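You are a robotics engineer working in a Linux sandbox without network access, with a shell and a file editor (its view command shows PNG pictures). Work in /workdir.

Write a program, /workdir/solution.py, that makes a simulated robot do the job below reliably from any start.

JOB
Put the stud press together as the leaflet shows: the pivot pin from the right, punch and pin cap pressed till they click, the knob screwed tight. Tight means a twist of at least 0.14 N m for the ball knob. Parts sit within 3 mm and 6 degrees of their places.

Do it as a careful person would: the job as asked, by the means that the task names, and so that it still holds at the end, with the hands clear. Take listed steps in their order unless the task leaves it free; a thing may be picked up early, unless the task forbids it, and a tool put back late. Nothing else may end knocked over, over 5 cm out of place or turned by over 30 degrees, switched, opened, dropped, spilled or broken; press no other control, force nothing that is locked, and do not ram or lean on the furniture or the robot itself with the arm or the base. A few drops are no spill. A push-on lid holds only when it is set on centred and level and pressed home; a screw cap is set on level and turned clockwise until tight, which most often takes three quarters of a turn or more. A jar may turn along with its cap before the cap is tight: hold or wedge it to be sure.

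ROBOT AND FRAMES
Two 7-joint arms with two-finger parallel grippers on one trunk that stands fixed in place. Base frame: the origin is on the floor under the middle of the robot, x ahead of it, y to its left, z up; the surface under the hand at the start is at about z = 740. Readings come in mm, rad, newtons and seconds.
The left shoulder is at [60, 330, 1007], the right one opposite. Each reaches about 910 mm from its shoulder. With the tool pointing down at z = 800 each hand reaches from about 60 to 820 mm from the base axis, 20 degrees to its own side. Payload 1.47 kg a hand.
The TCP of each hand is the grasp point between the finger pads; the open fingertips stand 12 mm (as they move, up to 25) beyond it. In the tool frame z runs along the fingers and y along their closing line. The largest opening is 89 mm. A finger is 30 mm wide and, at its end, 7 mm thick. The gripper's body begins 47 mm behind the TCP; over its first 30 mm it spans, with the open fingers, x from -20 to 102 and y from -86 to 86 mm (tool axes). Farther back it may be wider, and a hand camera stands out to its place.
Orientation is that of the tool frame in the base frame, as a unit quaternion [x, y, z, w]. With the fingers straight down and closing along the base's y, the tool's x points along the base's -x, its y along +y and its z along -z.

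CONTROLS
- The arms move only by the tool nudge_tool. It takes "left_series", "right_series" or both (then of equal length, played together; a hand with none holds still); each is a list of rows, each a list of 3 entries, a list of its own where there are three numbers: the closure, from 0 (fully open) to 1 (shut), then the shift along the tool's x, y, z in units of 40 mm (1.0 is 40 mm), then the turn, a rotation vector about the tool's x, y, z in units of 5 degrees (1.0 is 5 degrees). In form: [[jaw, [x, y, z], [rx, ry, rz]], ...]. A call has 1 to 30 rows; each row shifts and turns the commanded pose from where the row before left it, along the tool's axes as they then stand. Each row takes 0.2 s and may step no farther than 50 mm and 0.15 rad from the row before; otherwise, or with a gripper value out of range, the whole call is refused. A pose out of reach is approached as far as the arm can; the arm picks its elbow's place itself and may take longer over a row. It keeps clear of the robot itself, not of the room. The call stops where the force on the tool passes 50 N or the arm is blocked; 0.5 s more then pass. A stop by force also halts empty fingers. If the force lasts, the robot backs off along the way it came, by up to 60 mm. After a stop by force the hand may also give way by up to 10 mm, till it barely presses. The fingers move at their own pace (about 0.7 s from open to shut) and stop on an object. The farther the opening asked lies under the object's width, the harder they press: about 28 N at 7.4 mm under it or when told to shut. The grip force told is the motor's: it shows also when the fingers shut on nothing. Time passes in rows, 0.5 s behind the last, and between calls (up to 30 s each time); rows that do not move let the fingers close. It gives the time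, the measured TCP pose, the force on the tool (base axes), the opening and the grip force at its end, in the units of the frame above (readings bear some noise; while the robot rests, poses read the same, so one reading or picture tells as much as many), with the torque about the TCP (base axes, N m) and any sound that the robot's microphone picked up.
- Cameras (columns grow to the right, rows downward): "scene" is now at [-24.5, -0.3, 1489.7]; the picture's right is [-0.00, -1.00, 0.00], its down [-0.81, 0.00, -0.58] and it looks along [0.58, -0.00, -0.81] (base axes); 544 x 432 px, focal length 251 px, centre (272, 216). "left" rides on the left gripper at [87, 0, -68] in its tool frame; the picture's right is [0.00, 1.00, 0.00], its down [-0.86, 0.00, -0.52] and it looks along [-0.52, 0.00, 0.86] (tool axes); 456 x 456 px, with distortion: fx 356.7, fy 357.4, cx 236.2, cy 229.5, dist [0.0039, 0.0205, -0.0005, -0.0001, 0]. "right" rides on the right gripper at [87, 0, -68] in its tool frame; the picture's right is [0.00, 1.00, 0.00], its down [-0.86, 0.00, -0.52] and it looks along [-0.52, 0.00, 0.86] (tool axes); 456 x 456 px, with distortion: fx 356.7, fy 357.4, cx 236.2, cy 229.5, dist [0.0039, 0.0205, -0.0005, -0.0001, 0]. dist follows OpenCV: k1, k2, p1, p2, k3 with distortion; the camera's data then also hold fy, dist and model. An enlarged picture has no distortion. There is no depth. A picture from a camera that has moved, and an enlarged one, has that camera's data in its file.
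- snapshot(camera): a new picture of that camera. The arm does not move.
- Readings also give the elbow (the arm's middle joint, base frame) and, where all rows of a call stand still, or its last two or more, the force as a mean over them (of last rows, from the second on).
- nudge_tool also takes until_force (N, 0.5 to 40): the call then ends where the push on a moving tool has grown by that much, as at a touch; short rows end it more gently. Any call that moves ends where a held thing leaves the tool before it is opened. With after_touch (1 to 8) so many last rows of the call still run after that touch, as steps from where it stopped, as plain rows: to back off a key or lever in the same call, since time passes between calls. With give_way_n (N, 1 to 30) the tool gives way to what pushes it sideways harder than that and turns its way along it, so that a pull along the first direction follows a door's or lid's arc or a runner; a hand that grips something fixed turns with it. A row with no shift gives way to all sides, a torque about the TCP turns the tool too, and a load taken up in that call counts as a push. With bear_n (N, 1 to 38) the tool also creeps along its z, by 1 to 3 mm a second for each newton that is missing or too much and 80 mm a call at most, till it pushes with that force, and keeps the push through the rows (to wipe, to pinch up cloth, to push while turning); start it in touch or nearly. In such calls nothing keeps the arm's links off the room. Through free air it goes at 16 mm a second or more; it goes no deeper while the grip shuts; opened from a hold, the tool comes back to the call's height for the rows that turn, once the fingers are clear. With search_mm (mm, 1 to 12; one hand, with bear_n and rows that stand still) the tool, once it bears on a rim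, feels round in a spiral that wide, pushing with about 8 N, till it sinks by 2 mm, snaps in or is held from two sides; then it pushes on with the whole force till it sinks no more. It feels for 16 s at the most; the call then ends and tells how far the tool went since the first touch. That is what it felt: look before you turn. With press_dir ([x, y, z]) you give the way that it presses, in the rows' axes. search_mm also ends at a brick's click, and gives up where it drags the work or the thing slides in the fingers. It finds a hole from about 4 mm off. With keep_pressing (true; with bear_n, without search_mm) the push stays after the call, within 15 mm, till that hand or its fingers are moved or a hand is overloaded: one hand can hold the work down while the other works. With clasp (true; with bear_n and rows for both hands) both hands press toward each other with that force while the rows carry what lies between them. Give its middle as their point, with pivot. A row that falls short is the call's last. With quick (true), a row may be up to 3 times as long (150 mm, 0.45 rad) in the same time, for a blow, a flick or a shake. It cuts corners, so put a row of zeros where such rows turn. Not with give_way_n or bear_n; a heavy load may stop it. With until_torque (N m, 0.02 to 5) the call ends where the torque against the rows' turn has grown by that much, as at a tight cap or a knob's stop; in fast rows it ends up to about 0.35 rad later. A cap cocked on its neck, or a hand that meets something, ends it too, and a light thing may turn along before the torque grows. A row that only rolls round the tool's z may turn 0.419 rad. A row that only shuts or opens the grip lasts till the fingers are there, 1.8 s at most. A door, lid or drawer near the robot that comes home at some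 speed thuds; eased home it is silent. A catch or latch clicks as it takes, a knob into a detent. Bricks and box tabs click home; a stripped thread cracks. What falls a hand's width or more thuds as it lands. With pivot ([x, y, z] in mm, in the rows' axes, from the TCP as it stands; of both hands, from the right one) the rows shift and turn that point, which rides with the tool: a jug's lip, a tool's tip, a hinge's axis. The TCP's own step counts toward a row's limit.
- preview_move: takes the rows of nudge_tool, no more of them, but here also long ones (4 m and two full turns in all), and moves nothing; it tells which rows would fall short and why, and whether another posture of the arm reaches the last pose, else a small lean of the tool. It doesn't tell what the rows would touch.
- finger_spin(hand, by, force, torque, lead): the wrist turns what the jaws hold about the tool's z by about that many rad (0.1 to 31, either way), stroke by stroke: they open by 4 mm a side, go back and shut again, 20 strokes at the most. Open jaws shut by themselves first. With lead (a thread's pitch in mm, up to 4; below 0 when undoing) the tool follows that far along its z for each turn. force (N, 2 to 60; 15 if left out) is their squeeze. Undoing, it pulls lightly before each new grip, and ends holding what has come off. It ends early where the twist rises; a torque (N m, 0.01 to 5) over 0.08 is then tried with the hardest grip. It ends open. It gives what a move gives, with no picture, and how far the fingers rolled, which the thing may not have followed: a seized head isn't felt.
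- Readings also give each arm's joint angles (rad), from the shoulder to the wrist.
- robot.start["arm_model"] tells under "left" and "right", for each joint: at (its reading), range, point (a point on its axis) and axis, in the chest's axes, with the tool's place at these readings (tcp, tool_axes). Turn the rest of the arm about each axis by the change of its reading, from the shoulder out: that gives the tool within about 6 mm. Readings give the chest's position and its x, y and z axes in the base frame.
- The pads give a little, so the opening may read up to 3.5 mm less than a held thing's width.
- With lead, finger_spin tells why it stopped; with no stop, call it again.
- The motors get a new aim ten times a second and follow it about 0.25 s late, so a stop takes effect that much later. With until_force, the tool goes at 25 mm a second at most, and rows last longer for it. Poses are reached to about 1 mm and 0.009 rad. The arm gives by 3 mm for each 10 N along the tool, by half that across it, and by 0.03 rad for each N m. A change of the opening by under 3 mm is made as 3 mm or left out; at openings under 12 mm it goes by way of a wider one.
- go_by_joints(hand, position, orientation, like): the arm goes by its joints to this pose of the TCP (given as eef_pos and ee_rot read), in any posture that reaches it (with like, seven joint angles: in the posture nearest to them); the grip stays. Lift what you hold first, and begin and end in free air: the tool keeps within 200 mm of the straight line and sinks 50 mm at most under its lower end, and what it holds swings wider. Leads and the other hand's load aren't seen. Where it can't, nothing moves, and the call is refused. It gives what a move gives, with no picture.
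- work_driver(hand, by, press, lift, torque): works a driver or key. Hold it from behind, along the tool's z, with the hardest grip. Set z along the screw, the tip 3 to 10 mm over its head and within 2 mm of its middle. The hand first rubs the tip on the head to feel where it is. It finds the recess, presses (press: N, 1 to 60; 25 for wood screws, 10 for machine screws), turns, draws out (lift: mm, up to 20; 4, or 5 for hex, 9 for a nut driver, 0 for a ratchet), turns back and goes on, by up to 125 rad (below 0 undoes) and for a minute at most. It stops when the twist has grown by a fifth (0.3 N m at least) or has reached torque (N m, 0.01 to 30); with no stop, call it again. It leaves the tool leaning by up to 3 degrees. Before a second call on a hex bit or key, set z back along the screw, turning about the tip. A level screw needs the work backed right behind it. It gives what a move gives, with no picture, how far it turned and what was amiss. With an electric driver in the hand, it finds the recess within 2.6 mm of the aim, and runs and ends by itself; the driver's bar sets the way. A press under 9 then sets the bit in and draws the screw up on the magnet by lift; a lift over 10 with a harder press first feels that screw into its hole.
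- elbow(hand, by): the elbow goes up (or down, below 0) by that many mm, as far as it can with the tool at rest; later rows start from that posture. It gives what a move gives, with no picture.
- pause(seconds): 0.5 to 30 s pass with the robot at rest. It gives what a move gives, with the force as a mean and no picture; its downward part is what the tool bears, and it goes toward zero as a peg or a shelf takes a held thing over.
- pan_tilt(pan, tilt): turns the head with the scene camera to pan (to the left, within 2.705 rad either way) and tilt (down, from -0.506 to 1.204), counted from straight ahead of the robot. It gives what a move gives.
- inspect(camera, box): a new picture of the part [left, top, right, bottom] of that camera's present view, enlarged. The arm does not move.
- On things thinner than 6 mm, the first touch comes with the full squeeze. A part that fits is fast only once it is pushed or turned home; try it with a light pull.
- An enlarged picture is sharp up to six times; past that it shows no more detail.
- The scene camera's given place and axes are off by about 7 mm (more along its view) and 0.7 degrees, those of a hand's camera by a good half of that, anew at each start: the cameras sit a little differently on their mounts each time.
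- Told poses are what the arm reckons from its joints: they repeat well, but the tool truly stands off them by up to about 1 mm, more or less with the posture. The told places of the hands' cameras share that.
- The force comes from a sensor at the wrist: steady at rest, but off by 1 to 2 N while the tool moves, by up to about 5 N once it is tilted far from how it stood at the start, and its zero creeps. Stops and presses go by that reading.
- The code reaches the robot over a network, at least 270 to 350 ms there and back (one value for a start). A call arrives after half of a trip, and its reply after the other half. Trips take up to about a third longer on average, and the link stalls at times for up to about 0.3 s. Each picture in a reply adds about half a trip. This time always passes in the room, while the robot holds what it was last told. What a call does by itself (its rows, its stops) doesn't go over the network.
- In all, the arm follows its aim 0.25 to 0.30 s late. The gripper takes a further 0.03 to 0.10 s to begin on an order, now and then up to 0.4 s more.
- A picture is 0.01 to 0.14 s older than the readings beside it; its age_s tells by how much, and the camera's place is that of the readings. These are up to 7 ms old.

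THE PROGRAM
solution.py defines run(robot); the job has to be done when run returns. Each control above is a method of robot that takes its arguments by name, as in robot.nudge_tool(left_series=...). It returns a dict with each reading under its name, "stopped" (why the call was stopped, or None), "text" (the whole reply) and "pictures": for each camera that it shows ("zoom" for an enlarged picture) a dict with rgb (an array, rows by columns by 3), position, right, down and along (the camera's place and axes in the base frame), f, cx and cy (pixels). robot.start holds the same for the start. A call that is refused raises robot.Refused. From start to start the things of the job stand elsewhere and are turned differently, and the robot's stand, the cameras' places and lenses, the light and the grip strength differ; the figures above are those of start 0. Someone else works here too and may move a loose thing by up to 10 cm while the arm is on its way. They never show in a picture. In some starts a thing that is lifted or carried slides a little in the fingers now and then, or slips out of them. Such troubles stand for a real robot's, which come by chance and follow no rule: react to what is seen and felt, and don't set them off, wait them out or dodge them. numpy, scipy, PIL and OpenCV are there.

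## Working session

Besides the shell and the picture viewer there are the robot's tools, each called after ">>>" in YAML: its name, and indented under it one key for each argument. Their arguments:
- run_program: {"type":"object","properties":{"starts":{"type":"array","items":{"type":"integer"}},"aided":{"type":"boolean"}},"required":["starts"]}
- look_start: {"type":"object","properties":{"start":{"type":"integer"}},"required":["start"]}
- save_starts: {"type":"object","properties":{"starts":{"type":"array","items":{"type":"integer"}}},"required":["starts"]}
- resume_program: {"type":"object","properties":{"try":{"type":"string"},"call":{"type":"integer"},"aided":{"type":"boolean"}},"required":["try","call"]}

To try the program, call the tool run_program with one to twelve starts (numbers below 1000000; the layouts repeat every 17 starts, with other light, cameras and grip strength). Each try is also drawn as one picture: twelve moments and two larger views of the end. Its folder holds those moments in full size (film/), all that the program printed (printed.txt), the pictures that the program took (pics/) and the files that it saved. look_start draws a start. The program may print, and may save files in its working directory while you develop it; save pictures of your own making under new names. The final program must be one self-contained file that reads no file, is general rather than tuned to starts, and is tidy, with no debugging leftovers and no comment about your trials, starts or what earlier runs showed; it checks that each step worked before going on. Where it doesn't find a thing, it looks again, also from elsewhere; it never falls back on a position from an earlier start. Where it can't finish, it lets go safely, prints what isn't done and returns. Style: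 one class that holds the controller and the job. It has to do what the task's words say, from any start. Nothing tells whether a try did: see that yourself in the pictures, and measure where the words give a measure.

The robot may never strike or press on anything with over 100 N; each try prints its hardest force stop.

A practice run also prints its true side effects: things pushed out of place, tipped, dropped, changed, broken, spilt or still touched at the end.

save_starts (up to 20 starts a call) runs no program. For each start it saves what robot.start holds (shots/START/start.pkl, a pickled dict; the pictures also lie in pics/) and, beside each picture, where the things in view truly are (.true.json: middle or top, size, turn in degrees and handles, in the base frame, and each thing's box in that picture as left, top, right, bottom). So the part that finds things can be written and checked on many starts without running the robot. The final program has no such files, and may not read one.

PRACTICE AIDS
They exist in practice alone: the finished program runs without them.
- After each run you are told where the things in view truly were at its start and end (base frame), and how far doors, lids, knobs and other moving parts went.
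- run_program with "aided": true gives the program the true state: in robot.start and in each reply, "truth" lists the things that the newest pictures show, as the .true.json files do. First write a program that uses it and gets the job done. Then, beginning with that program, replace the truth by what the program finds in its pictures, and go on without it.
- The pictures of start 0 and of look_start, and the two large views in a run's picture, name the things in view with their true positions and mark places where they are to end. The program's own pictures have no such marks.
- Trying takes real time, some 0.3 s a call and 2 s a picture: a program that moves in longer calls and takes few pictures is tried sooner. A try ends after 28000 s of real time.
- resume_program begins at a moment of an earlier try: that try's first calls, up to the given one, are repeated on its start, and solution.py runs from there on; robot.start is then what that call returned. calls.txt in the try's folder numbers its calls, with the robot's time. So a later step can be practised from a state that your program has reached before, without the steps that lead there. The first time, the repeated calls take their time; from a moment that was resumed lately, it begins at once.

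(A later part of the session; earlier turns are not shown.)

```bash
cd /workdir && cat src/b_arm.py
```

```text
Plan = collections.namedtuple('Plan', 'cost path posture')


class StudPress:
    """The controller of the two arms and the assembly job."""

    def __init__(self, robot):
        self.robot = robot
        self.read = dict(robot.start)
        self.hands = ('left', 'right')
        self.rng = np.random.default_rng(1)
        self.jaw = dict.fromkeys(self.hands, 0.0)
        self.aim = {}       # the commanded tool poses in the base frame, where they are known
        self.plain = {camera: picture(camera, data) for camera, data in robot.start['pictures'].items()}
        self.station = dict.fromkeys(self.plain, pose((0, 0, 749)))  # as each arm or camera reckons it
        self.mount = dict.fromkeys(self.plain, np.eye(4))            # each camera's offset from its told place
        self.white = {}     # what each camera makes of neutral grey
        self.sightings = {camera: [] for camera in self.mount}
        self.parts = {}     # the poses of the parts that no hand holds
        self.held = {}      # hand: (part, its pose in the tool frame)
        self.goals = dict(GOALS)
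        self.leaflet = []
        self.views = []     # pictures in which the loose parts still lie as they do now
        self.templates = {}
        self.latest = 'left'  # the hand that travelled last
        self.clicks = 0
        self.done = []

    # ------------------------------------------------------------ readings

    def call(self, control, **arguments):
        reply = getattr(self.robot, control)(**arguments)
        self.read.update(reply)
        self.clicks += 'snap' in reply['text'] or 'click' in reply['text']
        return reply

    def other(self, hand):
        return 'left' if hand == 'right' else 'right'

    def joints(self, hand):
        return np.array(self.read[hand + '_joint angles'], float)

    def width(self, hand):
        return float(self.read[hand + '_grip_width'])

    def force(self, hand):
        return np.array(self.read[hand + '_ft_force']) @ self.station[hand][:3, :3]

    def tool(self, hand):
        told = np.eye(4)
        told[:3, :3] = Rotation.from_quat(self.read[hand + '_ee_rot']).as_matrix()
        told[:3, 3] = self.read[hand + '_eef_pos']
        return inv(self.station[hand]) @ told

    # ------------------------------------------------------------ kinematics

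    def forward(self, hand, postures):
        """The tool's pose, and a point and the axis of each joint, for each posture."""
        model = self.robot.start['arm_model'][hand]
        chest = np.eye(4)
        chest[:3, :3], chest[:3, 3] = np.transpose(self.robot.start['chest axes']), self.robot.start['chest position']
        link = np.tile(inv(self.station[hand]) @ chest, (len(postures), 1, 1))
        points, axes = [], []
        for turn, point, axis in zip((postures - model['at']).T, np.array(model['point']), unit(model['axis'])):
            points.append(link[:, :3, :3] @ point + link[:, :3, 3])
            axes.append(link[:, :3, :3] @ axis)
            cross, turn = np.cross(np.eye(3), axis), turn[:, None, None]
            joint = np.tile(np.eye(4), (len(postures), 1, 1))
            joint[:, :3, :3] += np.sin(turn) * cross + (1 - np.cos(turn)) * (cross @ cross)
            joint[:, :3, 3] = point - joint[:, :3, :3] @ point
            link = link @ joint
        tool = np.eye(4)
        tool[:3, :3], tool[:3, 3] = np.transpose(model['tool_axes']), model['tcp']
        return link @ tool, np.stack(points, 1), np.stack(axes, 1)

    def limits(self, hand):
        """Joint ranges that leave room for short straight moves and keep the arm off itself."""
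        low, high = np.transpose(self.robot.start['arm_model'][hand]['range'])
        return low + [0.3, 0.3, 0.3, 0.4, 0.3, 0.35, 0.3], high - [0.3, 0.3, 0.3, 0.3, 0.3, 0.55, 0.3]

    def inverse(self, hand, targets, postures, rounds=30):
        """Postures near the given ones for these tool poses, and how freely each moves (0: missed)."""
        low, high = self.limits(hand)
        for _ in range(rounds):
            tools, points, axes = self.forward(hand, postures)
            turn = Rotation.from_matrix(targets[..., :3, :3] @ tools[:, :3, :3].transpose(0, 2, 1)).as_rotvec()
            error = np.c_[(targets[..., :3, 3] - tools[:, :3, 3]) / 300, turn]
            jacobian = np.concatenate([np.cross(axes, tools[:, None, :3, 3] - points) / 300, axes], 2)
            square = jacobian.transpose(0, 2, 1) @ jacobian
            step = (jacobian @ np.linalg.solve(square + 1e-3 * np.eye(6), error[..., None]))[..., 0]
            step *= np.minimum(1, 0.6 / np.maximum(abs(step).max(1, keepdims=True), 1e-9))
            postures = np.clip(postures + step, low, high)
        return postures, np.sqrt(abs(np.linalg.eigvalsh(square)[:, 0])) * (norm(error, axis=1) < 4e-3)

    # ------------------------------------------------------------ clearances

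    def links(self, hand, postures):
        """Balls that cover the arm from the shoulder to the flange, and the tool's pose."""
        tools, points, axes = self.forward(hand, postures)
        shoulder, upper, elbow, wrist, flange = (points[:, i] for i in (1, 2, 3, 5, 6))
        forearm = axes[:, 4] * ((wrist - elbow) * axes[:, 4]).sum(1, keepdims=True)
        back = tools[:, :3, 2]
        balls = [shoulder + (upper - shoulder) * s for s in (0.55, 0.8, 1)] + [elbow]
        balls += [wrist - forearm * s for s in (0.9, 0.75, 0.6, 0.45, 0.3, 0.15, 0)]
        balls += [wrist + axes[:, 5] * 30, wrist - axes[:, 5] * 30, flange - back * 90, flange - back * 45]
        return np.stack(balls, 1), np.array([70.0] * 4 + [55] * 7 + [50, 50, 52, 46]), tools

    def body(self, hand, posture=None, margin=0):
        """An arm with its hand, as solids: as it stands, or in the given posture."""
        balls, radii, tools = self.links(hand, (self.joints(hand) if posture is None else posture)[None])
        tool = self.tool(hand) if posture is None else tools[0]
        out = [('ball', pose(at), np.full(3, radius + margin)) for at, radius in zip(balls[0], radii)]
        return out + solids(sum(gripper(self.width(hand)), []), tool)

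    def holder(self, name):
        return next((hand for hand in self.held if self.held[hand][0] == name), None)

    def place(self, name):
        """A part's pose, wherever it is."""
        hand = self.holder(name)
        return self.tool(hand) @ self.held[hand][1] if hand else self.parts[name]

    def put(self, name, at):
        """Notes a part's pose, wherever it is."""
        hand = self.holder(name)
        if hand:
            self.held[hand] = name, inv(self.tool(hand)) @ at
        else:
            self.parts[name] = at

    def fixtures(self, without=()):
        """The press, the board and the parts on them, as solids."""
        out = solids(FRAME + BOARD + CASTING + RING)
        for name, at in self.parts.items():
            if name not in without:
                out += solids(SHAPES[name], at)
        return out

    def room(self, hand, without=(), alone=False, margin=ARM_MARGIN):
        """All that this hand has to keep off."""
        trunk = [lathe([(700, 70), (1010, 70)], pose((60, SIDE[hand] * 330, 0))),
                 lathe([(700, 80 + margin), (1080 + margin, 80 + margin)], pose((60, -SIDE[hand] * 330, 0)))]
        trunk += [lathe([(700, 50), (1550, 50)], pose((-40, 0, 0))), box((-200, 150), (-450, 450), (600, 760))]
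        out = self.fixtures(without) + solids(BENCH + NEIGHBOURS + self.leaflet) + solids(trunk, inv(self.station[hand]))
        if len(self.parts) + len(self.held) < len(SHAPES):
            out += solids([box((-250, 300), (-300, 320), (TABLE, 100))])
        if not alone:
            out += self.body(self.other(hand), margin=margin)
            name = self.held.get(self.other(hand), [None])[0]
            if name and name not in without:
                out += solids(SHAPES[name], self.place(name))
        return out

    def hand_gap(self, tools, width, things, step=9):
        """The hand's clearance at each tool pose; all but the pads count as 3 mm bigger."""
        pads, rest = gripper(width)
        pads, rest = skin(solids(pads), step * 0.7), np.vstack([skin(solids(rest[:5]), step * 2.2),
                                                               skin(solids(rest[5:]), step * 1.3)])
        return np.minimum(distance(carry(tools, pads), things, 40).min(1),
                          distance(carry(tools, rest), things, 43).min(1) - 3)

    def arm_gap(self, hand, postures, things):
        balls, radii, _ = self.links(hand, postures)
        return (distance(balls, things, 130) - radii).min(1)

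    def travel_gap(self, hand, postures, things):
        """The least clearance of the arm, the hand and its load in each posture."""
        tools = self.forward(hand, postures)[0]
        gap = np.minimum(self.arm_gap(hand, postures, things), self.hand_gap(tools, self.width(hand), things, 15))
        if hand in self.held:
            name, grip = self.held[hand]
            gap = np.minimum(gap, distance(carry(tools, skin(solids(SHAPES[name], grip), 10)), things, 40).min(1))
        return gap

    # ------------------------------------------------------------ planning

    def postures(self, hand, paths, things, seeds=20):
        """For each path of tool poses the best posture at its start and a cost (inf: none will do)."""
        paths = np.array(paths)
        now = self.joints(hand)
        low, high = self.limits(hand)
        starts = np.array([0.6, -0.1, -0.3, 1.9, 0, 1.2, 0]) + self.rng.uniform(-1, 1, (seeds, 7)) * [
            1.4, 0.8, 1.3, 0.4, 2.4, 0.8, 2.6]
        starts[0] = now
        which = np.repeat(np.arange(len(paths)), seeds)
        found, cost, first = np.tile(starts, (len(paths), 1)), np.zeros(len(which)), None
        for k in range(paths.shape[1]):
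            before = found
            found, ease = self.inverse(hand, paths[which, k], before, 10 if k else 30)
            gap = self.arm_gap(hand, found, things)
            spare = np.minimum(found - low, high - found)
            cost += (np.maximum(0.35 - spare, 0).sum(1) * 3 + np.maximum(0.22 - ease, 0) * 12
                     + np.maximum(40 - gap, 0) / 30) / paths.shape[1]
            if k == 0:
                first = found
                across = self.forward(hand, found)[1][:, 5, 1] * -SIDE[hand]
                cost += norm(found - now, axis=1) * 0.12 + np.maximum(abs(found[:, 2]) - 1.4, 0) + np.maximum(across, 0) / 200
            good = (ease > 0.07) & (gap > 8) & ((abs(found - before).max(1) < 0.8) | (k == 0))
            found, cost, first, which = found[good], cost[good], first[good], which[good]
            if not len(which):
                break
        best = [(np.inf, None)] * len(paths)
        for i in np.argsort(-cost):
            best[which[i]] = cost[i], first[i]
        return best

    def route(self, hand, goal, margin):
        """Postures that lead to the goal posture through free air, joined by straight joint moves."""
        things, start = self.room(hand, margin=margin), self.joints(hand)
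        ends = np.array([start, goal])
        end_gaps, end_tools = self.travel_gap(hand, ends, things), self.forward(hand, ends)[0]

        def advance(a, b):
            """The last free posture on the way from a to b."""
            way = np.linspace(a, b, int(norm(b - a) / 0.05) + 3)
            need = np.minimum(22, (end_gaps - 1.5 + 25 * norm(way[:, None] - ends, axis=2)).min(1))
            for k in range(1, len(way), 12):
                tight = np.flatnonzero(self.travel_gap(hand, way[k:k + 12], things) < need[k:k + 12])
                if len(tight):
                    return way[max(k + tight[0] - 3, 0)]
            return b

        def grow(tree, toward):
            branch = min(tree, key=lambda branch: norm((branch[-1] - toward) * [2, 2, 1.5, 1.5, 1, 1, 0.5]))
            reached = advance(branch[-1], toward)
            if reached is toward or norm(reached - branch[-1]) > 0.1:
                tree.append(branch + [reached])
            return reached is toward

        if advance(start, goal) is goal:
            return [goal]
        trees = [[[start]], [[goal]]]
        shifts = [(UP * up - tool[:3, 2] * back, tool) for up, back in ((0, 90), (70, 0), (120, 120), (160, 0), (260, 0))
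                  for tool in end_tools]
        for k in range(900):
            tree = trees[k % 2]
            if k < len(shifts):
                toward = self.inverse(hand, pose(shifts[k][0]) @ shifts[k][1], ends[k % 2][None], 12)[0][0]
            else:
                near = tree[self.rng.integers(len(tree))][-1] if k % 3 else start + (goal - start) * self.rng.random()
                toward = np.clip(near + self.rng.normal(0, 0.55, 7), *self.limits(hand))
            size = len(tree)
            grow(tree, toward)
            if len(tree) > size and grow(trees[1 - k % 2], tree[-1][-1]):
                rest, way = trees[0][-1] + trees[1][-1][-2::-1], [start]
                while len(rest) > 1:
                    skip = next((i for i in range(len(rest) - 1, 1, -1) if advance(rest[0], rest[i]) is rest[i]), 1)
                    rest = rest[skip:]
                    way.append(rest[0])
                return way[1:]
        raise RuntimeError(f'no free way for the {hand} arm')

    # ------------------------------------------------------------ moving

    def swing(self, hand, posture, target=None, splits=3):
        """One straight joint move; a long or refused one is halved.  Tells whether the robot made it."""
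        start = self.joints(hand)
        if abs(posture - start).max() < 1.5:
            told = self.station[hand] @ (self.forward(hand, posture[None])[0][0] if target is None else target)
            try:
                reply = self.call('go_by_joints', hand=hand, position=told[:3, 3].tolist(), like=posture.tolist(),
                                  orientation=Rotation.from_matrix(told[:3, :3]).as_quat().tolist())
            except self.robot.Refused:
                splits -= 1
            else:
                self.aim[hand] = None if reply['stopped'] else told
                self.check_hold(hand)
                if reply['stopped']:
                    raise RuntimeError(f"the {hand} arm was stopped: {reply['stopped']}")
                return True
        return (splits > 0 and self.swing(hand, (start + posture) / 2, None, splits)
                and self.swing(hand, posture, target, splits))

    def travel(self, hand, target, posture=None):
        """Takes the tool through free air to a pose; where the robot refuses, by a wider way."""
        self.latest = hand
        for margin in ARM_MARGIN + np.array([0, 25, 50]):
            if posture is None:
                posture = self.postures(hand, [[target]], self.room(hand, margin=margin), 60)[0][1]
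            if posture is None:
                break
            way = self.route(hand, posture, margin)
            if all(self.swing(hand, via) for via in way[:-1]) and self.swing(hand, posture, target):
                return
        raise RuntimeError(f"the {hand} arm can't get to its place")

    def nudge(self, hand, rows, **options):
        reply = self.call('nudge_tool', **{hand + '_series': rows}, **options)
        if reply['stopped'] or 'bear_n' in options or 'give_way_n' in options:
            self.aim[hand] = None
        self.check_hold(hand)
        return reply

    def slide(self, hand, target, step=20, **options):
        """Moves the tool straight to a pose; tells whether it got there unstopped."""
        start = self.tool(hand) if self.aim.get(hand) is None else inv(self.station[hand]) @ self.aim[hand]
        move = inv(start) @ target
        turn = Rotation.from_matrix(move[:3, :3]).as_rotvec(degrees=True)
        count = min(30, int(max(norm(move[:3, 3]) / step, norm(turn) / 5)) + 1)
        rows = [[self.jaw[hand], (move[:3, 3] @ pose(turn=turn * i / count)[:3, :3] / count / 40).tolist(),
                 (turn / count / 5).tolist()] for i in range(count)]
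        self.aim[hand] = self.station[hand] @ target
        return not self.nudge(hand, rows, **options)['stopped']

    def stay(self, hand, count=1, **options):
        """Rows that don't move."""
        return self.nudge(hand, [[self.jaw[hand], [0, 0, 0], [0, 0, 0]]] * count, **options)

    def check_hold(self, hand):
        if hand in self.held and self.width(hand) < 3:
            raise RuntimeError(f'the {self.held.pop(hand)[0]} slipped out')

    def open_to(self, hand, width):
        self.jaw[hand] = float(np.clip(1 - width / 89, 0, 1))
        return self.stay(hand)

    def park(self, hand):
        """Takes a hand out of the other one's way."""
        target = inv(self.station[hand]) @ pose((340, SIDE[hand] * 420, 1120), (0, 180, 0))
        if norm(self.tool(hand)[:3, 3] - target[:3, 3]) > 20:
            self.travel(hand, target)

    def clear(self):
        """Parks the free hands, the one that came last first."""
        for hand in self.latest, self.other(self.latest):
            if hand not in self.held:
                self.park(hand)
```

```bash
cd /workdir && cat src/c_eye.py
```

```text
    # ------------------------------------------------------------ seeing

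    def eye(self, view):
        """The pose of the camera that took a picture."""
        return inv(self.station[view.camera]) @ view.told @ self.mount[view.camera]

    def look(self, camera, point=None, radius=None, tiles=1):
        """An undistorted picture, enlarged round a point if one is given, put together from tiles."""
        plain = self.plain[camera]
        middle = half = plain.size / 2
        if point is not None:
            eye = self.eye(plain) if camera == 'scene' else self.tool(camera) @ CAMERA @ self.mount[camera]
            ahead = carry(inv(eye), np.array(point, float))
            half = np.clip(plain.f * radius / max(ahead[2], 1) * half / half.min(), half / 6, half)
            middle = np.clip(project(plain, ahead), half, plain.size - half)
        whole, side = None, 2 * half / (0.95 * tiles + 0.05)
        for corner in itertools.product(range(tiles), repeat=2):
            corner = middle - half + 0.95 * side * corner
            corners = np.round([corner, corner + side]).astype(int).ravel().tolist()
            tile = self.call('inspect', camera=camera, box=corners)['pictures']['zoom']
            if whole is None:
                size = (np.array(tile['rgb'].shape[:2]) * (0.95 * tiles + 0.05)).astype(int) - 8 * (tiles - 1)
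                whole = dict(tile, rgb=np.full((*size, 3), np.nan, np.float32))
            scale = whole['f'] / tile['f']
            shift = [whole[key] - 0.5 - scale * (tile[key] - 0.5) for key in ('cx', 'cy')]
            laid = cv2.warpAffine(np.float32(tile['rgb']) + 1, np.c_[np.eye(2) * scale, shift], size[::-1],
                                  flags=cv2.INTER_NEAREST if tiles == 1 else cv2.INTER_LINEAR, borderValue=(np.nan,) * 3)
            ratio = whole['rgb'] / laid
            gain = np.nanmedian(ratio, (0, 1)) if np.isfinite(ratio).any() else 1
            whole['rgb'] = np.where(np.isnan(whole['rgb']), laid * gain, whole['rgb'])
        whole['rgb'] = np.nan_to_num(whole['rgb'], nan=np.nanmedian(whole['rgb']))
        return picture(camera, whole, sum((moved(self.body(hand), self.station[hand]) for hand in self.hands), []))

    def screens(self, view, name):
        """All that may hide a thing in a picture."""
        arms = [thing for thing in view.arms if distance(view.told[None, :3, 3], [thing])[0] > 12]
        arms = moved(arms, inv(self.station[view.camera]))
        if name in SHAPES:
            return arms + self.fixtures([name]) + solids(self.leaflet[:1])
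        return arms + [solid for part, at in self.parts.items() for solid in solids(SHAPES[part], at)]

    def template(self, name, direction, count):
        """About count points, with tangents, of a thing's outline as seen from a direction."""
        key = name, *direction, count
        if key not in self.templates:
            points, tangents = outline(LOOKS[name][0], MIDDLES[name] + unit(direction) * 700, 1.5)
            if name == 'ram' and direction[0] > 1:  # the polished shaft shows a streak along its axis
                streak = np.array([(9, 0, z) for z in range(4, 84, 3)])
                points, tangents = np.vstack([points, streak]), np.vstack([tangents, 0 * streak + UP])
            flat = points - np.outer(points @ unit(direction), unit(direction))
            apart = np.sort(np.unique(np.round(flat / 2.5), axis=0, return_index=True)[1])
            chosen = apart[np.linspace(0, len(apart) - 1, count).astype(int)]
            self.templates[key] = points[chosen].astype(np.float32), tangents[chosen].astype(np.float32)
        return self.templates[key]

    def depth_map(self, view, name):
        """How far each pixel may look for a thing: up to other things, and not at all on their edges."""
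        if name not in view.maps:
            rays = np.mgrid[2:view.size[1]:4, 2:view.size[0]:4][::-1].transpose(1, 2, 0)
            rays = np.dstack([(rays - view.centre) / view.f, np.ones(rays.shape[:2])])
            eye = self.eye(view)
            things = moved(self.screens(view, name), inv(eye))
            depth = 2000 * (1 - cover(2000 * rays.reshape(-1, 3), np.zeros(3), things).reshape(rays.shape[:2]))
            depth[[0, -1]] = depth[:, [0, -1]] = -100
            depth = cv2.resize(depth.astype(np.float32) + 4, view.size, interpolation=cv2.INTER_NEAREST)
            if name in SHAPES:
                known = sum((moved(SHAPES[part], at) for part, at in self.parts.items() if part != name), LOOKS['press'][0])
                points = carry(inv(eye), outline(known, eye[:3, 3], 1.5)[0])
                points = points[sample(view, depth, project(view, points)) > points[:, 2] - 4]
                for pixel, away in zip(project(view, points), points[:, 2]):
                    cv2.circle(depth, np.round(pixel).astype(int), int(1.5 + 1.5 * view.f / max(away, 60)), -100, -1)
            view.maps[name] = depth
        return view.maps[name]

    def match(self, name, poses, view, blur, count=60):
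        """A picture's evidence for a thing at each pose: below 0 where it should show there and doesn't."""
        _, colour, marks, _ = LOOKS[name]
        depth, poses = self.depth_map(view, name), (inv(self.eye(view)) @ poses).astype(np.float32)
        marks = carry(poses, np.array(marks, np.float32))
        middles, pixels = marks.mean(1), project(view, marks)
        seen = sample(view, depth, pixels) > marks[..., 2]
        score = -0.15 * seen.mean(1)
        white = self.white.get(view.camera, np.full(3, np.median(view.rgb)))
        hue = ((sample(view, tint_map(view, colour, white), pixels) * seen).sum(1) + 0.01) / (seen.sum(1) + 0.02)
        shown = np.flatnonzero(inside(view, project(view, middles), -60) & (middles[:, 2] > 30) & (hue > 0.1))
        poses, middles, hue = poses[shown], middles[shown], np.minimum(0.2 + 1.3 * hue[shown, None], 1)
        toward = -unit(np.einsum('nij,ni->nj', poses[:, :3, :3], middles))
        if name in ROUND:
            poses = poses @ pose(turn=np.degrees(np.arctan2(toward[:, 1:2], toward[:, :1])) * UP).astype(np.float32)
            toward = np.c_[norm(toward[:, :2], axis=1), 0 * shown, toward[:, 2]]
        groups = np.round(toward * 6).astype(int)
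        codes = (groups + 6) @ [1, 13, 169]
        for code in np.unique(codes):
            chosen = np.flatnonzero(codes == code)
            points, tangents = self.template(name, groups[chosen[0]], count)
            points, tangents = carry(poses[chosen], points), tangents @ poses[chosen, :3, :3].transpose(0, 2, 1)
            x, y = (tangents[..., i] * points[..., 2] - points[..., i] * tangents[..., 2] for i in (0, 1))
            pixels = project(view, points)
            edges = sample(view, edge_map(view, blur * view.f / np.median(middles[chosen, 2])), pixels)
            agreed = (edges[..., 0] * (x * x - y * y) + edges[..., 1] * 2 * x * y) / (x * x + y * y + 1e-3)
            seen = sample(view, depth, pixels) > points[..., 2]
            score[shown[chosen]] = ((agreed * hue[chosen] - 0.15) * seen).mean(1)
        return score

    def narrow(self, name, poses, views, stages, axes=np.eye(3), doubt=None):
        """Jitters and selects poses in stages of (blur, kept, shift, turn); the best one and its evidence."""
        for blur, kept, shift, turn in stages:
            poses = np.repeat(poses, max(1, 1500 // len(poses)), axis=0)
            jitter = self.rng.normal(size=(2, len(poses), 3)) * self.rng.uniform(0, 1.3, (len(poses), 1))
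            middles = carry(poses, MIDDLES[name][None])[:, 0]
            poses = pose(middles + (jitter[0] * shift) @ axes.T, (jitter[1] * turn) @ axes.T) @ pose(-middles) @ poses
            scores = np.array([self.match(name, poses, view, blur) for view in views]).T
            best = np.argsort((doubt(poses) if doubt else 0) - scores.sum(1))[:kept]
            poses, scores = poses[best], scores[best]
        return poses[0], scores[0]

    def fit(self, name, views, model, leeway, start=0.0, reaches=(5, 3, 2, 2)):
        """Parameters, expected within leeway of 0, that lay the shapes' edges on those of the pictures.

        model(parameters, k) is the shapes' pose in the frame of camera k.  Also tells the share of
        the visible edges that was found in each picture.
        """
        shapes, leeway = LOOKS[name][0], np.array(leeway, float)
        found = 0 * leeway + start
        screens = [moved(self.screens(view, name), inv(self.eye(view))) for view in views]
        for reach in reaches:
            slopes, offsets, weights, owners = [], [], [], []
            for k, view in enumerate(views):
                at = model(found, k)
                step = 5 * norm(carry(at, shapes[0][1][:3, 3])) / view.f
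                points, tangents = outline(shapes, inv(at)[:3, 3], step)
                ahead = carry(at, points)
                seen = inside(view, project(view, ahead), 4) & (ahead[:, 2] > 30) & (cover(ahead, np.zeros(3), screens[k], 1.5) == 0)
                if not seen.any():
                    continue
                points, pixels = points[seen], project(view, ahead[seen])
                normals = unit(project(view, carry(at, points + 0.1 * tangents[seen])) - pixels)[:, ::-1] * [1, -1]
                offset, clear = nearest_edges(view, pixels, normals, reach)
                slope = np.array([((project(view, carry(model(found + 0.01 * nudge, k), points)) - pixels)
                                   * normals).sum(1) / 0.01 for nudge in np.eye(len(found))]).T
                for values, new in zip((slopes, offsets, weights, owners),
                                       (slope, offset + slope @ found, clear, np.full(len(clear), k))):
                    values.append(new)
            if not slopes:
                return found, np.zeros(len(views))
            slopes, offsets, weights, owners = map(np.concatenate, (slopes, offsets, weights, owners))
            for scale in (reach / 2, reach / 3, reach / 3):
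                weighted = slopes.T * weights / (1 + ((offsets - slopes @ found) / scale) ** 2) * 0.3
                found = np.linalg.solve(weighted @ slopes + np.diag(leeway ** -2), weighted @ offsets)
        good = (abs(offsets - slopes @ found) < 1.2) & (weights > 0.15)
        return found, np.bincount(owners, good, len(views)) / np.maximum(np.bincount(owners, None, len(views)), 20)

    def ground(self, points):
        """The height of what lies under some points."""
        height = np.full(len(points), TABLE)
        for _, at, half in solids(BOARD + CASTING[:2]):
            over = (abs(points[:, :2] - at[:2, 3]) < half[:2]).all(1)
            height[over] = np.maximum(height[over], at[2, 3] + half[2])
        return height

    def resting(self, name, spots, yaws, heights=None):
        """The poses in which a thing may rest with its middle over some spots."""
        shapes, _, marks, tilts = LOOKS[name]
        out = []
        for tilt in tilts:
            for yaw in yaws[:1] if name in ROUND and tilt % 180 == 0 else yaws:
                at = pose(turn=(0, 0, yaw)) @ pose(turn=(tilt, 0, 0)) @ pose(-np.mean(marks, 0))
                points = skin(solids(shapes, at), 6)
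                foot = points[points[:, 2] < points[:, 2].min() + 1].mean(0)
                floor = self.ground(spots + foot[:2]) - points[:, 2].min() if heights is None else heights
                out.append(pose(np.c_[spots, floor + 0 * spots[:, 0]]) @ at)
        return np.concatenate(out)

    def search(self, name, views, poses, blur=4.0, rivals=12):
        """The best of many poses, bettered, and each picture's evidence for it."""
        scores = sum(self.match(name, poses, view, blur, 36) for view in views)
        poses, found = poses[np.argsort(-scores)[:20000]], []
        length = np.ptp(skin(solids(LOOKS[name][0]), 30), axis=0).max()
        spin = 50 * blur / length
        stages = [(blur * size, kept, np.array([1, 1, 0.4]) * blur * size, np.array([1.2, 1.2, 2]) * spin * size)
                  for size, kept in ((0.75, 60), (0.5, 25), (0.35, 10), (0.25, 1))]
        while len(poses) and len(found) < rivals:
            middles = carry(poses, MIDDLES[name][None])[:, 0]
            axes = poses[:, :3, 2:3] if name in ROUND else poses[:, :3, :3]
            alike = (norm(middles - middles[0], axis=1) < 15 + length / 4) & ((axes * axes[0]).sum(1).min(1) > 0.8)
            found.append(self.narrow(name, poses[alike][:60], views, stages))
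            poses = poses[~alike]
        return max(found, key=lambda pair: pair[1].sum())

    def refine(self, name, at, views, shift, turn, axes=np.eye(3), rough=None):
        """A pose bettered by the pictures' edges, within so many mm and degrees along the given axes."""
        eyes, middle = [inv(self.eye(view)) for view in views], carry(at, MIDDLES[name])
        start = np.eye(4) if rough is None else pose(-middle) @ rough @ inv(at) @ pose(middle)
        start = np.r_[start[:3, 3] @ axes, Rotation.from_matrix(start[:3, :3]).as_rotvec(degrees=True) @ axes]

        def changed(by):
            return pose(middle + axes @ by[:3], axes @ by[3:6]) @ pose(-middle) @ at

        def model(by, k):  # each view has a depth of its own, so that a part's apparent size doesn't place it
            return pose(unit(carry(eyes[k], middle)) * by[6 + k]) @ eyes[k] @ changed(by)

        depths = np.full(len(views), 5.0 if name in SHAPES else 0.01)
        found, shares = self.fit(name, views, model, np.r_[shift, turn, depths], np.r_[start, 0 * depths])
        return changed(found), shares

    def anchored(self, view):
        """The view, with its camera's place put right by the edges of the press in it."""
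        at, shares = self.refine('press', np.eye(4), [view], [0.7] * 3, [0.12] * 3)
        if shares[0] > 0.5:
            view.told = self.station[view.camera] @ inv(at) @ inv(self.station[view.camera]) @ view.told
        return view

    def measure(self, name, cameras, shift=(3, 3, 3), turn=(3, 3, 3), focus=None):
        """Betters a part's pose from close pictures and tells their evidence for it.

        The part may be off by about shift and turn: along the tool's axes if a hand holds it.
        """
        at, holder = self.place(name), self.holder(name)
        point, radius = focus or (MIDDLES[name], {'lever': 105, 'ram': 70}.get(name, 42))
        views = [self.look(camera, carry(at, np.array(point)), radius) for camera in cameras]
        if distance(carry(at, np.array([point])), solids(FRAME))[0] < 60:
            views = [self.anchored(view) for view in views]
        axes = self.tool(holder)[:3, :3] if holder else np.eye(3)
        stages = [(blur, kept, np.multiply(shift, size), np.multiply(turn, size))
                  for blur, kept, size in ((2.5, 40, 1), (1.2, 15, 0.4), (0.6, 1, 0.15))]

        def doubt(poses):
            off = (carry(poses, MIDDLES[name][None])[:, 0] - carry(at, MIDDLES[name])) @ axes / shift
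            tipped = np.degrees(np.cross(at[:3, 2], poses[:, :3, 2])) @ axes / turn
            return 0.02 * (off ** 2 + tipped ** 2).sum(1)

        rough, evidence = self.narrow(name, at[None], views, stages, axes, doubt)
        rough = realigned(at, rough) if name in ROUND else rough
        fine, shares = self.refine(name, at, views, shift, turn, axes, rough)
        self.note(name, views, at, rough, fine, evidence, shares)
        if evidence.max() > 0.1:
            self.put(name, realigned(at, fine) if name in ROUND else fine)
        return evidence

    def watch(self, hand, points, across=None, keep_off=(), name=None):
        """Takes a hand to where its camera sees some points, if possible square to another line of sight."""
        points, things = np.array(points, float), self.room(hand) + list(keep_off)
        screens = self.room(hand, [name])
        tools, costs = [], []
        for azimuth, height, away in itertools.product(np.radians(range(0, 360, 30)), (0.15, 0.6, 1.5, 6), (190, 260)):
            toward = -unit([np.cos(azimuth), np.sin(azimuth), height])
            eye = pointing(points.mean(0) - toward * away, toward, UP)
            cost = 8 * (cover(points, eye[:3, 3], screens) > 0).mean() + away / 150
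            cost += 0 if across is None else 4 * (toward @ unit(across)) ** 2
            tools += [eye @ pose(turn=(0, 0, roll)) @ inv(CAMERA) for roll in range(0, 360, 90)]
            costs += [cost] * 4
        costs += np.maximum(35 - self.hand_gap(np.array(tools), self.width(hand), things, 15), 0) * 0.3
        plan = self.best(hand, np.array(tools)[:, None], things, [self.width(hand)], costs, 60)
        if plan.path is None:
            raise RuntimeError(f'the {hand} camera finds no place to look from')
        self.travel(hand, plan.path[0], plan.posture)

    def calibrate(self, view, doubt):
        """Measures the press in one more picture and adjusts that camera's mount and station to all of them."""
        camera = view.camera
        at, _ = self.narrow('press', np.eye(4)[None], [view], [
            (doubt * size, kept, doubt * size, doubt * size / 8) for size, kept in ((1, 60), (0.5, 20), (0.25, 5), (0.1, 1))])
        before = self.station[camera]
        self.station[camera] = before @ at
        at, shares = self.refine('press', np.eye(4), [view], [5] * 3, [2] * 3)
        ahead, self.station[camera] = inv(self.eye(view)) @ at, before
        if shares[0] < 0.5:
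            return False
        self.sightings[camera].append((view, ahead))
        views, aheads = zip(*self.sightings[camera])
        level = pose(before[:3, 3], UP * np.degrees(np.arctan2(before[1, 0], before[0, 0])))
        leeway = np.array([100] * 3 + [0.1, 0.1, 10] + [4, 4, 6] + [0.5] * 3 + [0.3] * 3 * len(views))
        corners = np.array([[0, -60, 30], [0, 60, 30], [-40, 0, 180], [80, 0, 200], [60, 0, 0]], float)

        def model(by, k):
            return (inv(pose(by[12:].reshape(-1, 3)[k]) @ views[k].told @ pose(by[6:9], by[9:12]))
                    @ level @ pose(by[:3], by[3:6]))

        def misfit(by):
            return np.concatenate([by / leeway] + [(carry(model(by, k), corners) - carry(seen, corners)).ravel() / 2
                                                   for k, seen in enumerate(aheads)])

        by = least_squares(misfit, 0 * leeway).x
        for _ in range(2):
            self.station[camera], self.mount[camera] = level @ pose(by[:3], by[3:6]), pose(by[6:9], by[9:12])
            by, shares = self.fit('press', views, model, leeway, start=by, reaches=(4, 2))
        self.station[camera], self.mount[camera] = level @ pose(by[:3], by[3:6]), pose(by[6:9], by[9:12])
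        wood = np.mgrid[-125:135:8, -235:235:8, 1:2].reshape(3, -1).T
        pixels = project(view, carry(inv(self.eye(view)), wood))
        shown = inside(view, pixels) & (cover(wood, self.eye(view)[:3, 3], self.screens(view, 'knob')) == 0)
        if shown.sum() > 300:
            self.white.setdefault(camera, np.median(sample(view, view.rgb, pixels[shown]), 0) / WOOD)
        return True

    def find_press(self):
        """Finds the press with the head's camera, turning the head if need be, and then the leaflet."""
        spots = np.mgrid[250:800:12, -400:400:12].reshape(2, -1).T
        poses = self.resting('press', spots, np.arange(-32, 33, 4), heights=119)
        for turn in (None, (0.0, 0.95), (0.4, 0.85), (-0.4, 0.85)):
            if turn:
                self.call('pan_tilt', pan=turn[0], tilt=turn[1])
            self.station['scene'] = self.station['left']
            wide = self.plain['scene'] = self.look('scene')
            at, evidence = self.search('press', [wide], poses, 10, 3)
            self.station['scene'] = self.station['scene'] @ at
            if evidence[0] > 0.15 and self.calibrate(self.look('scene', (0, 0, 0), 330), 5):
                break
        else:
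            raise RuntimeError("the press can't be found")
        self.station = dict.fromkeys(self.station, self.station['scene'])
        spots = np.mgrid[200:520:14, -400:480:14].reshape(2, -1).T
        at, evidence = self.search('leaflet', [wide], self.resting('leaflet', spots, np.arange(-40, 41, 4)), 10, 3)
        stand = pose((*at[:2, 3], TABLE), UP * np.degrees(np.arctan2(at[1, 0], at[0, 0])))
        self.leaflet = moved(LEAFLET, stand) if evidence[0] > 0.2 else [box((200, 500), (-200, 500), (TABLE, 270))]

    def outlooks(self, hand):
        """Tool poses from which a hand's camera sees its side of the board; the first two see all of it."""
        side = SIDE[hand]
        return [pointing((-30, side * 150, 340), (-0.25, 0, -1), (-1, 0, 0)),
                pointing((10, side * 150, 340), (0.25, 0, -1), (1, 0, 0)),
                pointing((-10, side * 70, 290), (0, -side * 0.2, -1), (0, side, 0)),
                pointing((0, side * 150, 225), (0.1, -side, -0.15), UP)]

    def set_up(self):
        """Finds the press, measures it with each camera and takes the first survey pictures."""
        for hand in self.hands:
            self.open_to(hand, 89)
            self.park(hand)
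        self.find_press()
        self.parts = dict(SOCKETS)
        self.views = [self.look('scene', (30, 0, 0), 330, 2)]
        for hand in self.hands:
            for k, outlook in enumerate(self.outlooks(hand)):
                self.travel(hand, outlook)
                view = self.look(hand, tiles=2) if k < 2 else self.look(hand, (10, 0, 130), 130)
                self.calibrate(view, 4 if self.sightings[hand] else 12)
                self.views += [view] * (k < 2)
            if len(self.sightings[hand]) < 3:
                raise RuntimeError(f"the {hand} camera can't make out the press")
            self.park(hand)
        for view in self.views:
            view.maps.clear()

    def take_survey(self, shift=0):
        """Fresh pictures of the whole board from the head and from each free hand."""
        free = [hand for hand in self.hands if hand not in self.held]
        for hand in free:
            self.park(hand)
        self.views.append(self.look('scene', (30 + shift, 0, 0), 330, 2))
        for hand in free:
            for outlook in self.outlooks(hand)[:2]:
                self.travel(hand, pose((shift, 0, abs(shift) / 2)) @ outlook)
                self.views.append(self.look(hand, tiles=2))
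            self.park(hand)

    def locate(self, name):
        """Finds a loose part in the survey's pictures; while it is in doubt, looks closer or from elsewhere."""
        spots = np.mgrid[-270:330:6, -300:330:6].reshape(2, -1).T
        spots = spots[distance(np.c_[spots, self.ground(spots) + 12], self.fixtures() + solids(NEIGHBOURS)) > 6]
        poses = np.r_[self.resting(name, spots, np.arange(0, 360, 10)), [SOCKETS.get(name, self.goals[name]), self.goals[name]]]
        free = [hand for hand in self.hands if hand not in self.held]
        shifts, examined = [-120, 120] + [0] * (not self.views), []
        while True:
            at, evidence = self.search(name, self.views, poses) if self.views else (np.eye(4), np.zeros(1))
            self.note(name, self.views, at, at, at, evidence, evidence)
            middle = carry(at, MIDDLES[name])
            if evidence.sum() > 0.7 and (evidence > 0.1).sum() > 1:
                break
            for view in self.views:
                view.maps.clear()
            again = sum(norm(middle - spot) < 25 for spot in examined)
            if evidence.sum() > 0.2 and again < 2 and len(examined) < 6 and free:
                hand = free[0] if middle[1] > 0 else free[-1]
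                points = carry(at, np.array(LOOKS[name][2], float))
                self.watch(hand, points + UP * 3, middle - self.eye(self.views[-1])[:3, 3])
                self.views.append(self.look(hand, middle, 110))
                self.park(hand)
                examined.append(middle)
            elif shifts:
                self.take_survey(shifts.pop())
            else:
                raise RuntimeError(f"the {name} can't be found")
        if name != 'spring':
            at = self.refine(name, at, self.views, [2] * 3, [3] * 3)[0]
        if name in ROUND and abs(at[2, 2]) > (0.9 if name == 'knob' else 0.97):
            for rest in self.resting(name, carry(at, MIDDLES[name])[None, :2], [0]):
                if rest[2, 2] * np.sign(at[2, 2]) > 0.99 and abs(carry(rest, MIDDLES[name])[2] - middle[2]) < 4.5:
                    at = rest
        self.parts[name] = at

    def survey(self):
        """Locates all parts whose place isn't known."""
        for name in ('lever', 'knob', 'cap', 'die', 'punch', 'ram', 'spring', 'pin'):
            if name not in self.parts and not self.holder(name):
                self.locate(name)
        self.views = []
```

```bash
cd /workdir && cat src/d_job.py
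```

```text
    # ------------------------------------------------------------ taking parts

    def best(self, hand, paths, things, widths, extra=0.0, tries=24):
        """Of some paths the one with the most room and the best posture, as a plan."""
        paths = np.array(paths)
        gaps = np.min([self.hand_gap(paths.reshape(-1, 4, 4), width, things) for width in widths], axis=0)
        gaps = gaps.reshape(len(paths), -1)
        costs = np.maximum(10 - gaps, 0).mean(1) * 0.25 + np.where(gaps.min(1) > 0.4, extra, np.inf)
        order = [i for i in np.argsort(costs)[:tries] if np.isfinite(costs[i])]
        plans = [Plan(costs[i] + cost, paths[i], posture)
                 for i, (cost, posture) in zip(order, self.postures(hand, paths[order], things) if order else [])]
        return min([Plan(np.inf, None, None)] + plans, key=lambda plan: plan.cost)

    def spins(self, name):
        return [pose(turn=(0, 0, turn)) for turn in range(0, 360, 15 if name in ROUND else 360)]

    def plan_pick(self, hand, name, grip, width, at=None, things=None):
        at = self.place(name) if at is None else at
        paths = [[at @ spin @ inv(grip) @ pose((0, 0, -back)) for back in (55, 25, 0)] for spin in self.spins(name)]
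        return self.best(hand, paths, things or self.room(hand, [name]), (width + SPARE, width))

    def plan_fit(self, hand, name, grip, width, alone=False):
        """A way to the part's place on which the hand's camera can see it."""
        paths, blind, backs = [], [], (HOVER[name], min(HOVER[name], 0))
        for spin in self.spins(name):
            hover, home = (self.goals[name] @ pose((0, 0, -back)) @ spin @ inv(grip) for back in backs)
            paths.append([hover @ pose((0, 0, -45)), hover, home])
            blind.append(cover(self.goals[name][None, :3, 3] - 5 * self.goals[name][:3, 2], (home @ CAMERA)[:3, 3], solids(FRAME))[0])
        things = self.room(hand, [name] + ['ram'] * (name == 'punch'), alone)
        return self.best(hand, paths, things, (width + 8, width), 2.0 * np.sign(blind))

    def lose(self, name, trouble):
        self.parts.pop(name, None)
        raise RuntimeError(trouble)

    def pick(self, hand, name, grip, width):
        """Takes a part from where it lies, or from the other hand."""
        giver, plan = self.holder(name), self.plan_pick(hand, name, grip, width)
        if plan.path is None:
            raise RuntimeError(f'the {hand} hand finds no room at the {name}')
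        self.open_to(hand, width + SPARE)
        self.travel(hand, plan.path[0], plan.posture)
        before = self.place(name)
        if giver:
            self.measure(name, self.hands, (3, 1, 3), (2, 5, 2))
        elif name not in self.done and self.measure(name, [hand], (3, 3, 0.6), (0.5, 0.5, 4)).max() < 0.1:
            self.lose(name, f'the {name} is no longer where it was')
        target = self.place(name) @ inv(before) @ plan.path[-1]
        self.slide(hand, target @ pose((0, 0, -35)))
        if not self.slide(hand, target, until_force=7):
            self.lose(name, f'the {hand} hand met something on its way to the {name}')
        self.open_to(hand, 0)
        if not -4 < self.width(hand) - width < 2:
            self.lose(name, f'the {hand} hand missed the {name}')
        if giver:
            self.let_go(giver)
        self.held[hand] = name, grip
        self.parts.pop(name)

    def let_go(self, hand, back=50):
        name, grip = self.held.pop(hand)
        self.parts[name] = self.tool(hand) @ grip
        self.open_to(hand, self.width(hand) + 12)
        self.slide(hand, self.tool(hand) @ pose((0, 0, -back)), 12)

    def pass_over(self, giver, grips):
        """Holds a part out and takes it with the other hand in one of these grips; tells if there was a way."""
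        taker, (name, grip) = self.other(giver), self.held[giver]
        offers = [[pose((-30, 0, 290), (-SIDE[giver] * pitch, 0, 0)) @ pose(turn=(0, 180, 0)) @ pose(turn=(0, 0, roll))]
                  for pitch in (90, 50, 10) for roll in range(0, 360, 45)]
        found = self.postures(giver, offers, self.room(giver, alone=True))
        droop = [2 * (name == 'ram') * norm((offer[0] @ grip)[:2, 2]) for offer in offers]
        choices = []
        for i in np.argsort([cost + sag for (cost, _), sag in zip(found, droop)]):
            cost, posture = found[i]
            if np.isfinite(cost) and sum(np.isfinite(choice[0]) for choice in choices) < 6:
                things = self.room(taker, alone=True) + self.body(giver, posture, ARM_MARGIN)
                choices += [(cost + droop[i] + 0.3 * k
                             + self.plan_pick(taker, name, *new, offers[i][0] @ grip, things).cost, i, k)
                            for k, new in enumerate(grips)]
        cost, i, k = min(choices + [(np.inf, 0, 0)])
        if np.isfinite(cost):
            self.park(taker)
            self.travel(giver, offers[i][0], found[i][1])
            self.pick(taker, name, *grips[k])
        return np.isfinite(cost)

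    def fetch(self, name, hands):
        """Gets a part into one of these hands so that it can be fitted; tells the hand."""
        fits = {(hand, k): self.plan_fit(hand, name, *grip, True).cost + 0.3 * k
                for hand in hands for k, grip in enumerate(HEAD_GRIPS[name])}
        fitter, stems = min(fits, key=fits.get)[0], STEM_GRIPS.get(name, [])
        finals = {hand: [grip for k, grip in enumerate(HEAD_GRIPS[name]) if np.isfinite(fits.get((hand, k), np.inf))]
                  for hand in self.hands}
        if not self.holder(name):
            self.survey()
            ways = [(cost, hand, HEAD_GRIPS[name][k]) for (hand, k), cost in fits.items() if np.isfinite(cost)]
            if not self.held:
                ways += [(10, self.other(fitter), grip) for grip in stems]
                ways += [(20, fitter, grip) for grip in HEAD_GRIPS[name] + stems if stems]
            costs = [cost + self.plan_pick(hand, name, *grip, things=self.room(hand, [name], not self.held)).cost
                     for cost, hand, grip in ways]
            if not np.isfinite(min(costs + [np.inf])):
                raise RuntimeError(f'no hand can take the {name}')
            _, hand, grip = ways[np.argmin(costs)]
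            if not self.held:
                self.park(self.other(hand))
            self.pick(hand, name, *grip)
            self.slide(hand, pose(UP * 55) @ self.tool(hand))
        for _ in range(4):
            hand = self.holder(name)
            grip, taker = self.held[hand][1], self.other(hand)
            if any(angle(grip[:3, 2], final[:3, 2]) < 25 and norm(grip[:3, 3] - final[:3, 3]) < 15
                   for final, _ in finals[hand]):
                return hand
            if not (self.pass_over(hand, finals[taker]) or self.pass_over(hand, stems + HEAD_GRIPS[name])):
                break
        raise RuntimeError(f"the {name} can't be gripped the right way")

    # ------------------------------------------------------------ fitting parts

    def tool_for(self, name, back):
        """The tool's pose that holds a part so many mm before its place."""
        hand, goal = self.holder(name), self.goals[name] @ pose((0, 0, -back))
        return (realigned(self.place(name), goal) if name in ROUND else goal) @ inv(self.held[hand][1])

    def short(self, name):
        """How far a part still is from its place, along the way in."""
        return (self.goals[name][:3, 3] - self.place(name)[:3, 3]) @ self.goals[name][:3, 2]

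    def present(self, name, backs=(20, 0), focus=None):
        """Holds a part in line before its place, as the cameras see it from each distance back."""
        hand = self.holder(name)
        helper = self.other(hand)
        if helper not in self.held:
            self.park(helper)
        plan = self.plan_fit(hand, name, self.held[hand][1], self.width(hand))
        if plan.path is None:
            raise RuntimeError(f'no room to fit the {name}')
        self.travel(hand, plan.path[0], plan.posture)
        self.slide(hand, plan.path[1] @ pose((0, 0, -backs[0])))
        if helper not in self.held:
            swept = [solid for tool in plan.path for solid in solids(sum(gripper(self.width(hand) + 12), []), tool)]
            points = carry(np.array([self.place(name), self.goals[name]]), np.array(WATCHED[name], float)).reshape(-1, 3)
            self.watch(helper, points, points[0] - (self.tool(hand) @ CAMERA)[:3, 3], swept, name)
        for back, size in zip(backs, (1, 0.4)):
            if size < 1:
                self.slide(hand, self.tool_for(name, HOVER[name]) @ pose((0, 0, -back)), 8)
            if name == 'knob':
                self.measure('lever', self.plain, (0.5, 2, 1), (0.5, 0.5, 0.5), ((LEVER_ARM, 0, -10), 42))
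                self.goals[name] = pose(carry(self.parts['lever'], np.array([LEVER_ARM, 0, -10])), DOWN)
            self.measure(name, self.plain, np.multiply((3, 1, 3), size), np.multiply((1.5, 4, 1.5), size), focus)
        self.slide(hand, self.tool_for(name, HOVER[name]) @ pose((0, 0, -backs[-1])), 8)

    def feel(self, hand, direction, force):
        """Bears on a rim in a direction and feels round for the way in."""
        self.stay(hand, 2, bear_n=force, search_mm=3, press_dir=(direction @ self.tool(hand)[:3, :3]).tolist())

    def seat(self, name, force=6, slack=1.5):
        """Pushes a part that is in line into its place, feeling for the way in where it sticks."""
        hand, axis = self.holder(name), self.goals[name][:3, 2]
        self.slide(hand, self.tool_for(name, -2.5), 4, until_force=force)
        for _ in range(3):
            if self.short(name) > slack:
                self.feel(hand, axis, force)
            if self.short(name) > slack:
                self.slide(hand, pose(axis * (self.short(name) + 2.5)) @ self.tool(hand), 4, until_force=force / 2)
        if self.short(name) > slack + 1:
            raise RuntimeError(f"the {name} doesn't go in")

    def check(self, name, focus=None):
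        """Makes sure that the cameras see a part in its place."""
        self.parts[name] = self.goals[name]
        if self.measure(name, self.plain, (1.5,) * 3, (2,) * 3, focus).max() < 0.1:
            self.lose(name, f"the {name} isn't in its place")
        off = inv(self.goals[name]) @ self.parts[name]
        if norm(off[:3, 3]) > (3.5 if name == 'spring' else 2.7) or angle(off[:3, 2], UP) > 6:
            raise RuntimeError(f"the {name} doesn't sit right")

    def drop_in(self, name):
        """Sets the die, the spring or the ram into its place from above."""
        hand = self.fetch(name, self.hands)
        self.present(name)
        self.seat(name)
        self.let_go(hand)
        self.check(name)

    def click(self, pushes):
        """Both hands push briskly by these shifts and ease off, harder each time, till something clicks."""
        clicks = self.clicks
        for size in (1, 1.3):
            for share in (size, -0.8 * size):
                if self.call('nudge_tool', **{
                        hand + '_series': [[self.jaw[hand], (push @ self.tool(hand)[:3, :3] * share / 40).tolist(), [0, 0, 0]]]
                        for hand, push in pushes.items()})['stopped']:
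                    break
            self.aim.clear()
            if self.clicks > clicks:
                return True
        return False

    def fit_punch(self):
        """One hand holds the punch under the lifted ram, the other sets the ram down on it, and both push."""
        hand = self.fetch('punch', self.hands)
        helper = self.other(hand)
        self.present('punch', (30,))
        self.pick(helper, 'ram', *HEAD_GRIPS['ram'][0])
        outside, raised = self.tool(hand), pose(UP * 19) @ self.tool(helper)
        try:
            self.slide(helper, raised, 8)
            if not self.slide(hand, self.tool_for('punch', HOVER['punch']), 6, until_force=6):
                raise RuntimeError("the punch doesn't pass under the ram")
            self.slide(helper, self.tool_for('ram', 0), 3, until_force=5)
            if self.short('ram') + self.short('punch') > 5:
                self.feel(hand, UP, 6)
                self.slide(hand, pose(UP * (self.short('punch') - HOVER['punch'])) @ self.tool(hand), 3)
                self.slide(helper, self.tool_for('ram', 0), 3, until_force=5)
            if self.short('ram') + self.short('punch') > 5 or not self.click({helper: UP * -14, hand: UP * 6}):
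                raise RuntimeError("the punch doesn't click")
            self.let_go(hand, 30)
        except RuntimeError:
            self.slide(helper, raised, 8)
            self.slide(hand, outside)
            raise
        finally:
            if helper in self.held:
                self.slide(helper, self.tool_for('ram', -1), 4, until_force=4)
                self.let_go(helper)
            self.parts['ram'] = self.goals['ram']
        self.check('punch')

    def fit_lever(self):
        """Slides the lever lengthwise into the fork and holds it there for the pin."""
        hand, ahead, focus = self.fetch('lever', ['left']), np.array([1.0, 0, 0]), ((20, 0, 0), 60)
        self.present('lever', focus=focus)
        for shift in (-33, 0, 30), (-33, 0, 3):
            self.slide(hand, pose(shift) @ self.tool_for('lever', 0), 10)
        self.measure('lever', self.plain, (1, 0.5, 1), (0.5, 1, 0.5), focus)
        self.slide(hand, pose(UP * 3) @ self.tool_for('lever', 0), 3, until_force=4)
        if (PIVOT - self.place('lever')[:3, 3]) @ ahead > 5:
            self.feel(hand, ahead, 5)
            self.slide(hand, pose(UP * 3) @ self.tool_for('lever', 0), 3, until_force=4)
        self.measure('lever', self.plain, (1, 0.3, 1), (0.5, 1, 0.3), focus)
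        self.slide(hand, self.tool_for('lever', 0), 1)
        self.measure('lever', self.plain, (0.5, 0.3, 0.5), (0.5, 0.5, 0.3), focus)

    def fit_pin(self):
        hand = self.fetch('pin', ['right'])
        self.present('pin')
        self.seat('pin', 4)
        self.let_go(hand)
        self.let_go('left')
        self.check('pin')
        self.check('lever')

    def touch(self, hand, name):
        """Sets the shut fingertips on a part's head."""
        grip = grasp(0, 0, fingertip(0) - SHAPES[name][0][2][0, 0])
        plan = self.plan_pick(hand, name, grip, 0)
        if plan.path is None:
            raise RuntimeError(f'the {hand} hand finds no room at the {name}')
        self.open_to(hand, 0)
        self.travel(hand, plan.path[0], plan.posture)
        self.slide(hand, plan.path[-1] @ pose((0, 0, -8)))
        self.slide(hand, plan.path[-1] @ pose((0, 0, 3)), 2, until_force=2.5)

    def fit_cap(self):
        """The right hand backs the pin while the left one pushes the cap on."""
        hand, axis = self.fetch('cap', ['left']), self.goals['cap'][:3, 2]
        self.present('cap')
        self.touch('right', 'pin')
        self.seat('cap', 4, 2.5)
        clicked = self.click({hand: axis * 9, 'right': axis * -9})
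        self.let_go(hand)
        if not clicked:
            self.touch(hand, 'cap')
            clicked = self.click({hand: axis * 11, 'right': axis * -11})
            self.slide(hand, self.tool(hand) @ pose((0, 0, -50)))
        self.slide('right', self.tool('right') @ pose((0, 0, -50)))
        if not clicked:
            raise RuntimeError("the cap doesn't click")
        self.check('cap')
        self.check('pin')

    def fit_knob(self):
        hand = self.fetch('knob', self.hands)
        self.present('knob')
        self.slide(hand, self.tool_for('knob', -1), 3, until_force=5)
        self.measure('knob', self.plain, (1, 1, 1), (1, 1, 1))
        for _ in range(3):
            reply = self.call('finger_spin', hand=hand, by=20, force=20, torque=0.2, lead=1.25)
            self.aim[hand] = None
            if 'twist' in reply['text']:
                break
        self.let_go(hand)
        self.check('knob')

    def recover(self):
        """Backs both hands away from where a step went wrong."""
        for hand in self.latest, self.other(self.latest):
            name = self.held.get(hand, [None])[0]
            if name is None:
                self.open_to(hand, min(self.width(hand) + 12, 89))
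                self.slide(hand, self.tool(hand) @ pose((0, 0, -45)), until_force=12)
            elif name not in self.done and norm(self.place(name)[:3, 3] - self.goals[name][:3, 3]) < HOVER[name]:
                self.slide(hand, pose(self.goals[name][:3, 2] * (self.short(name) - HOVER[name])) @ self.tool(hand), 8)

    def attempt(self, step, *arguments):
        for _ in range(4):
            try:
                self.clear()
                return step(*arguments)
            except RuntimeError as trouble:
                print(f'Trying again: {trouble}.')
                self.recover()
        raise RuntimeError('gave up')
```

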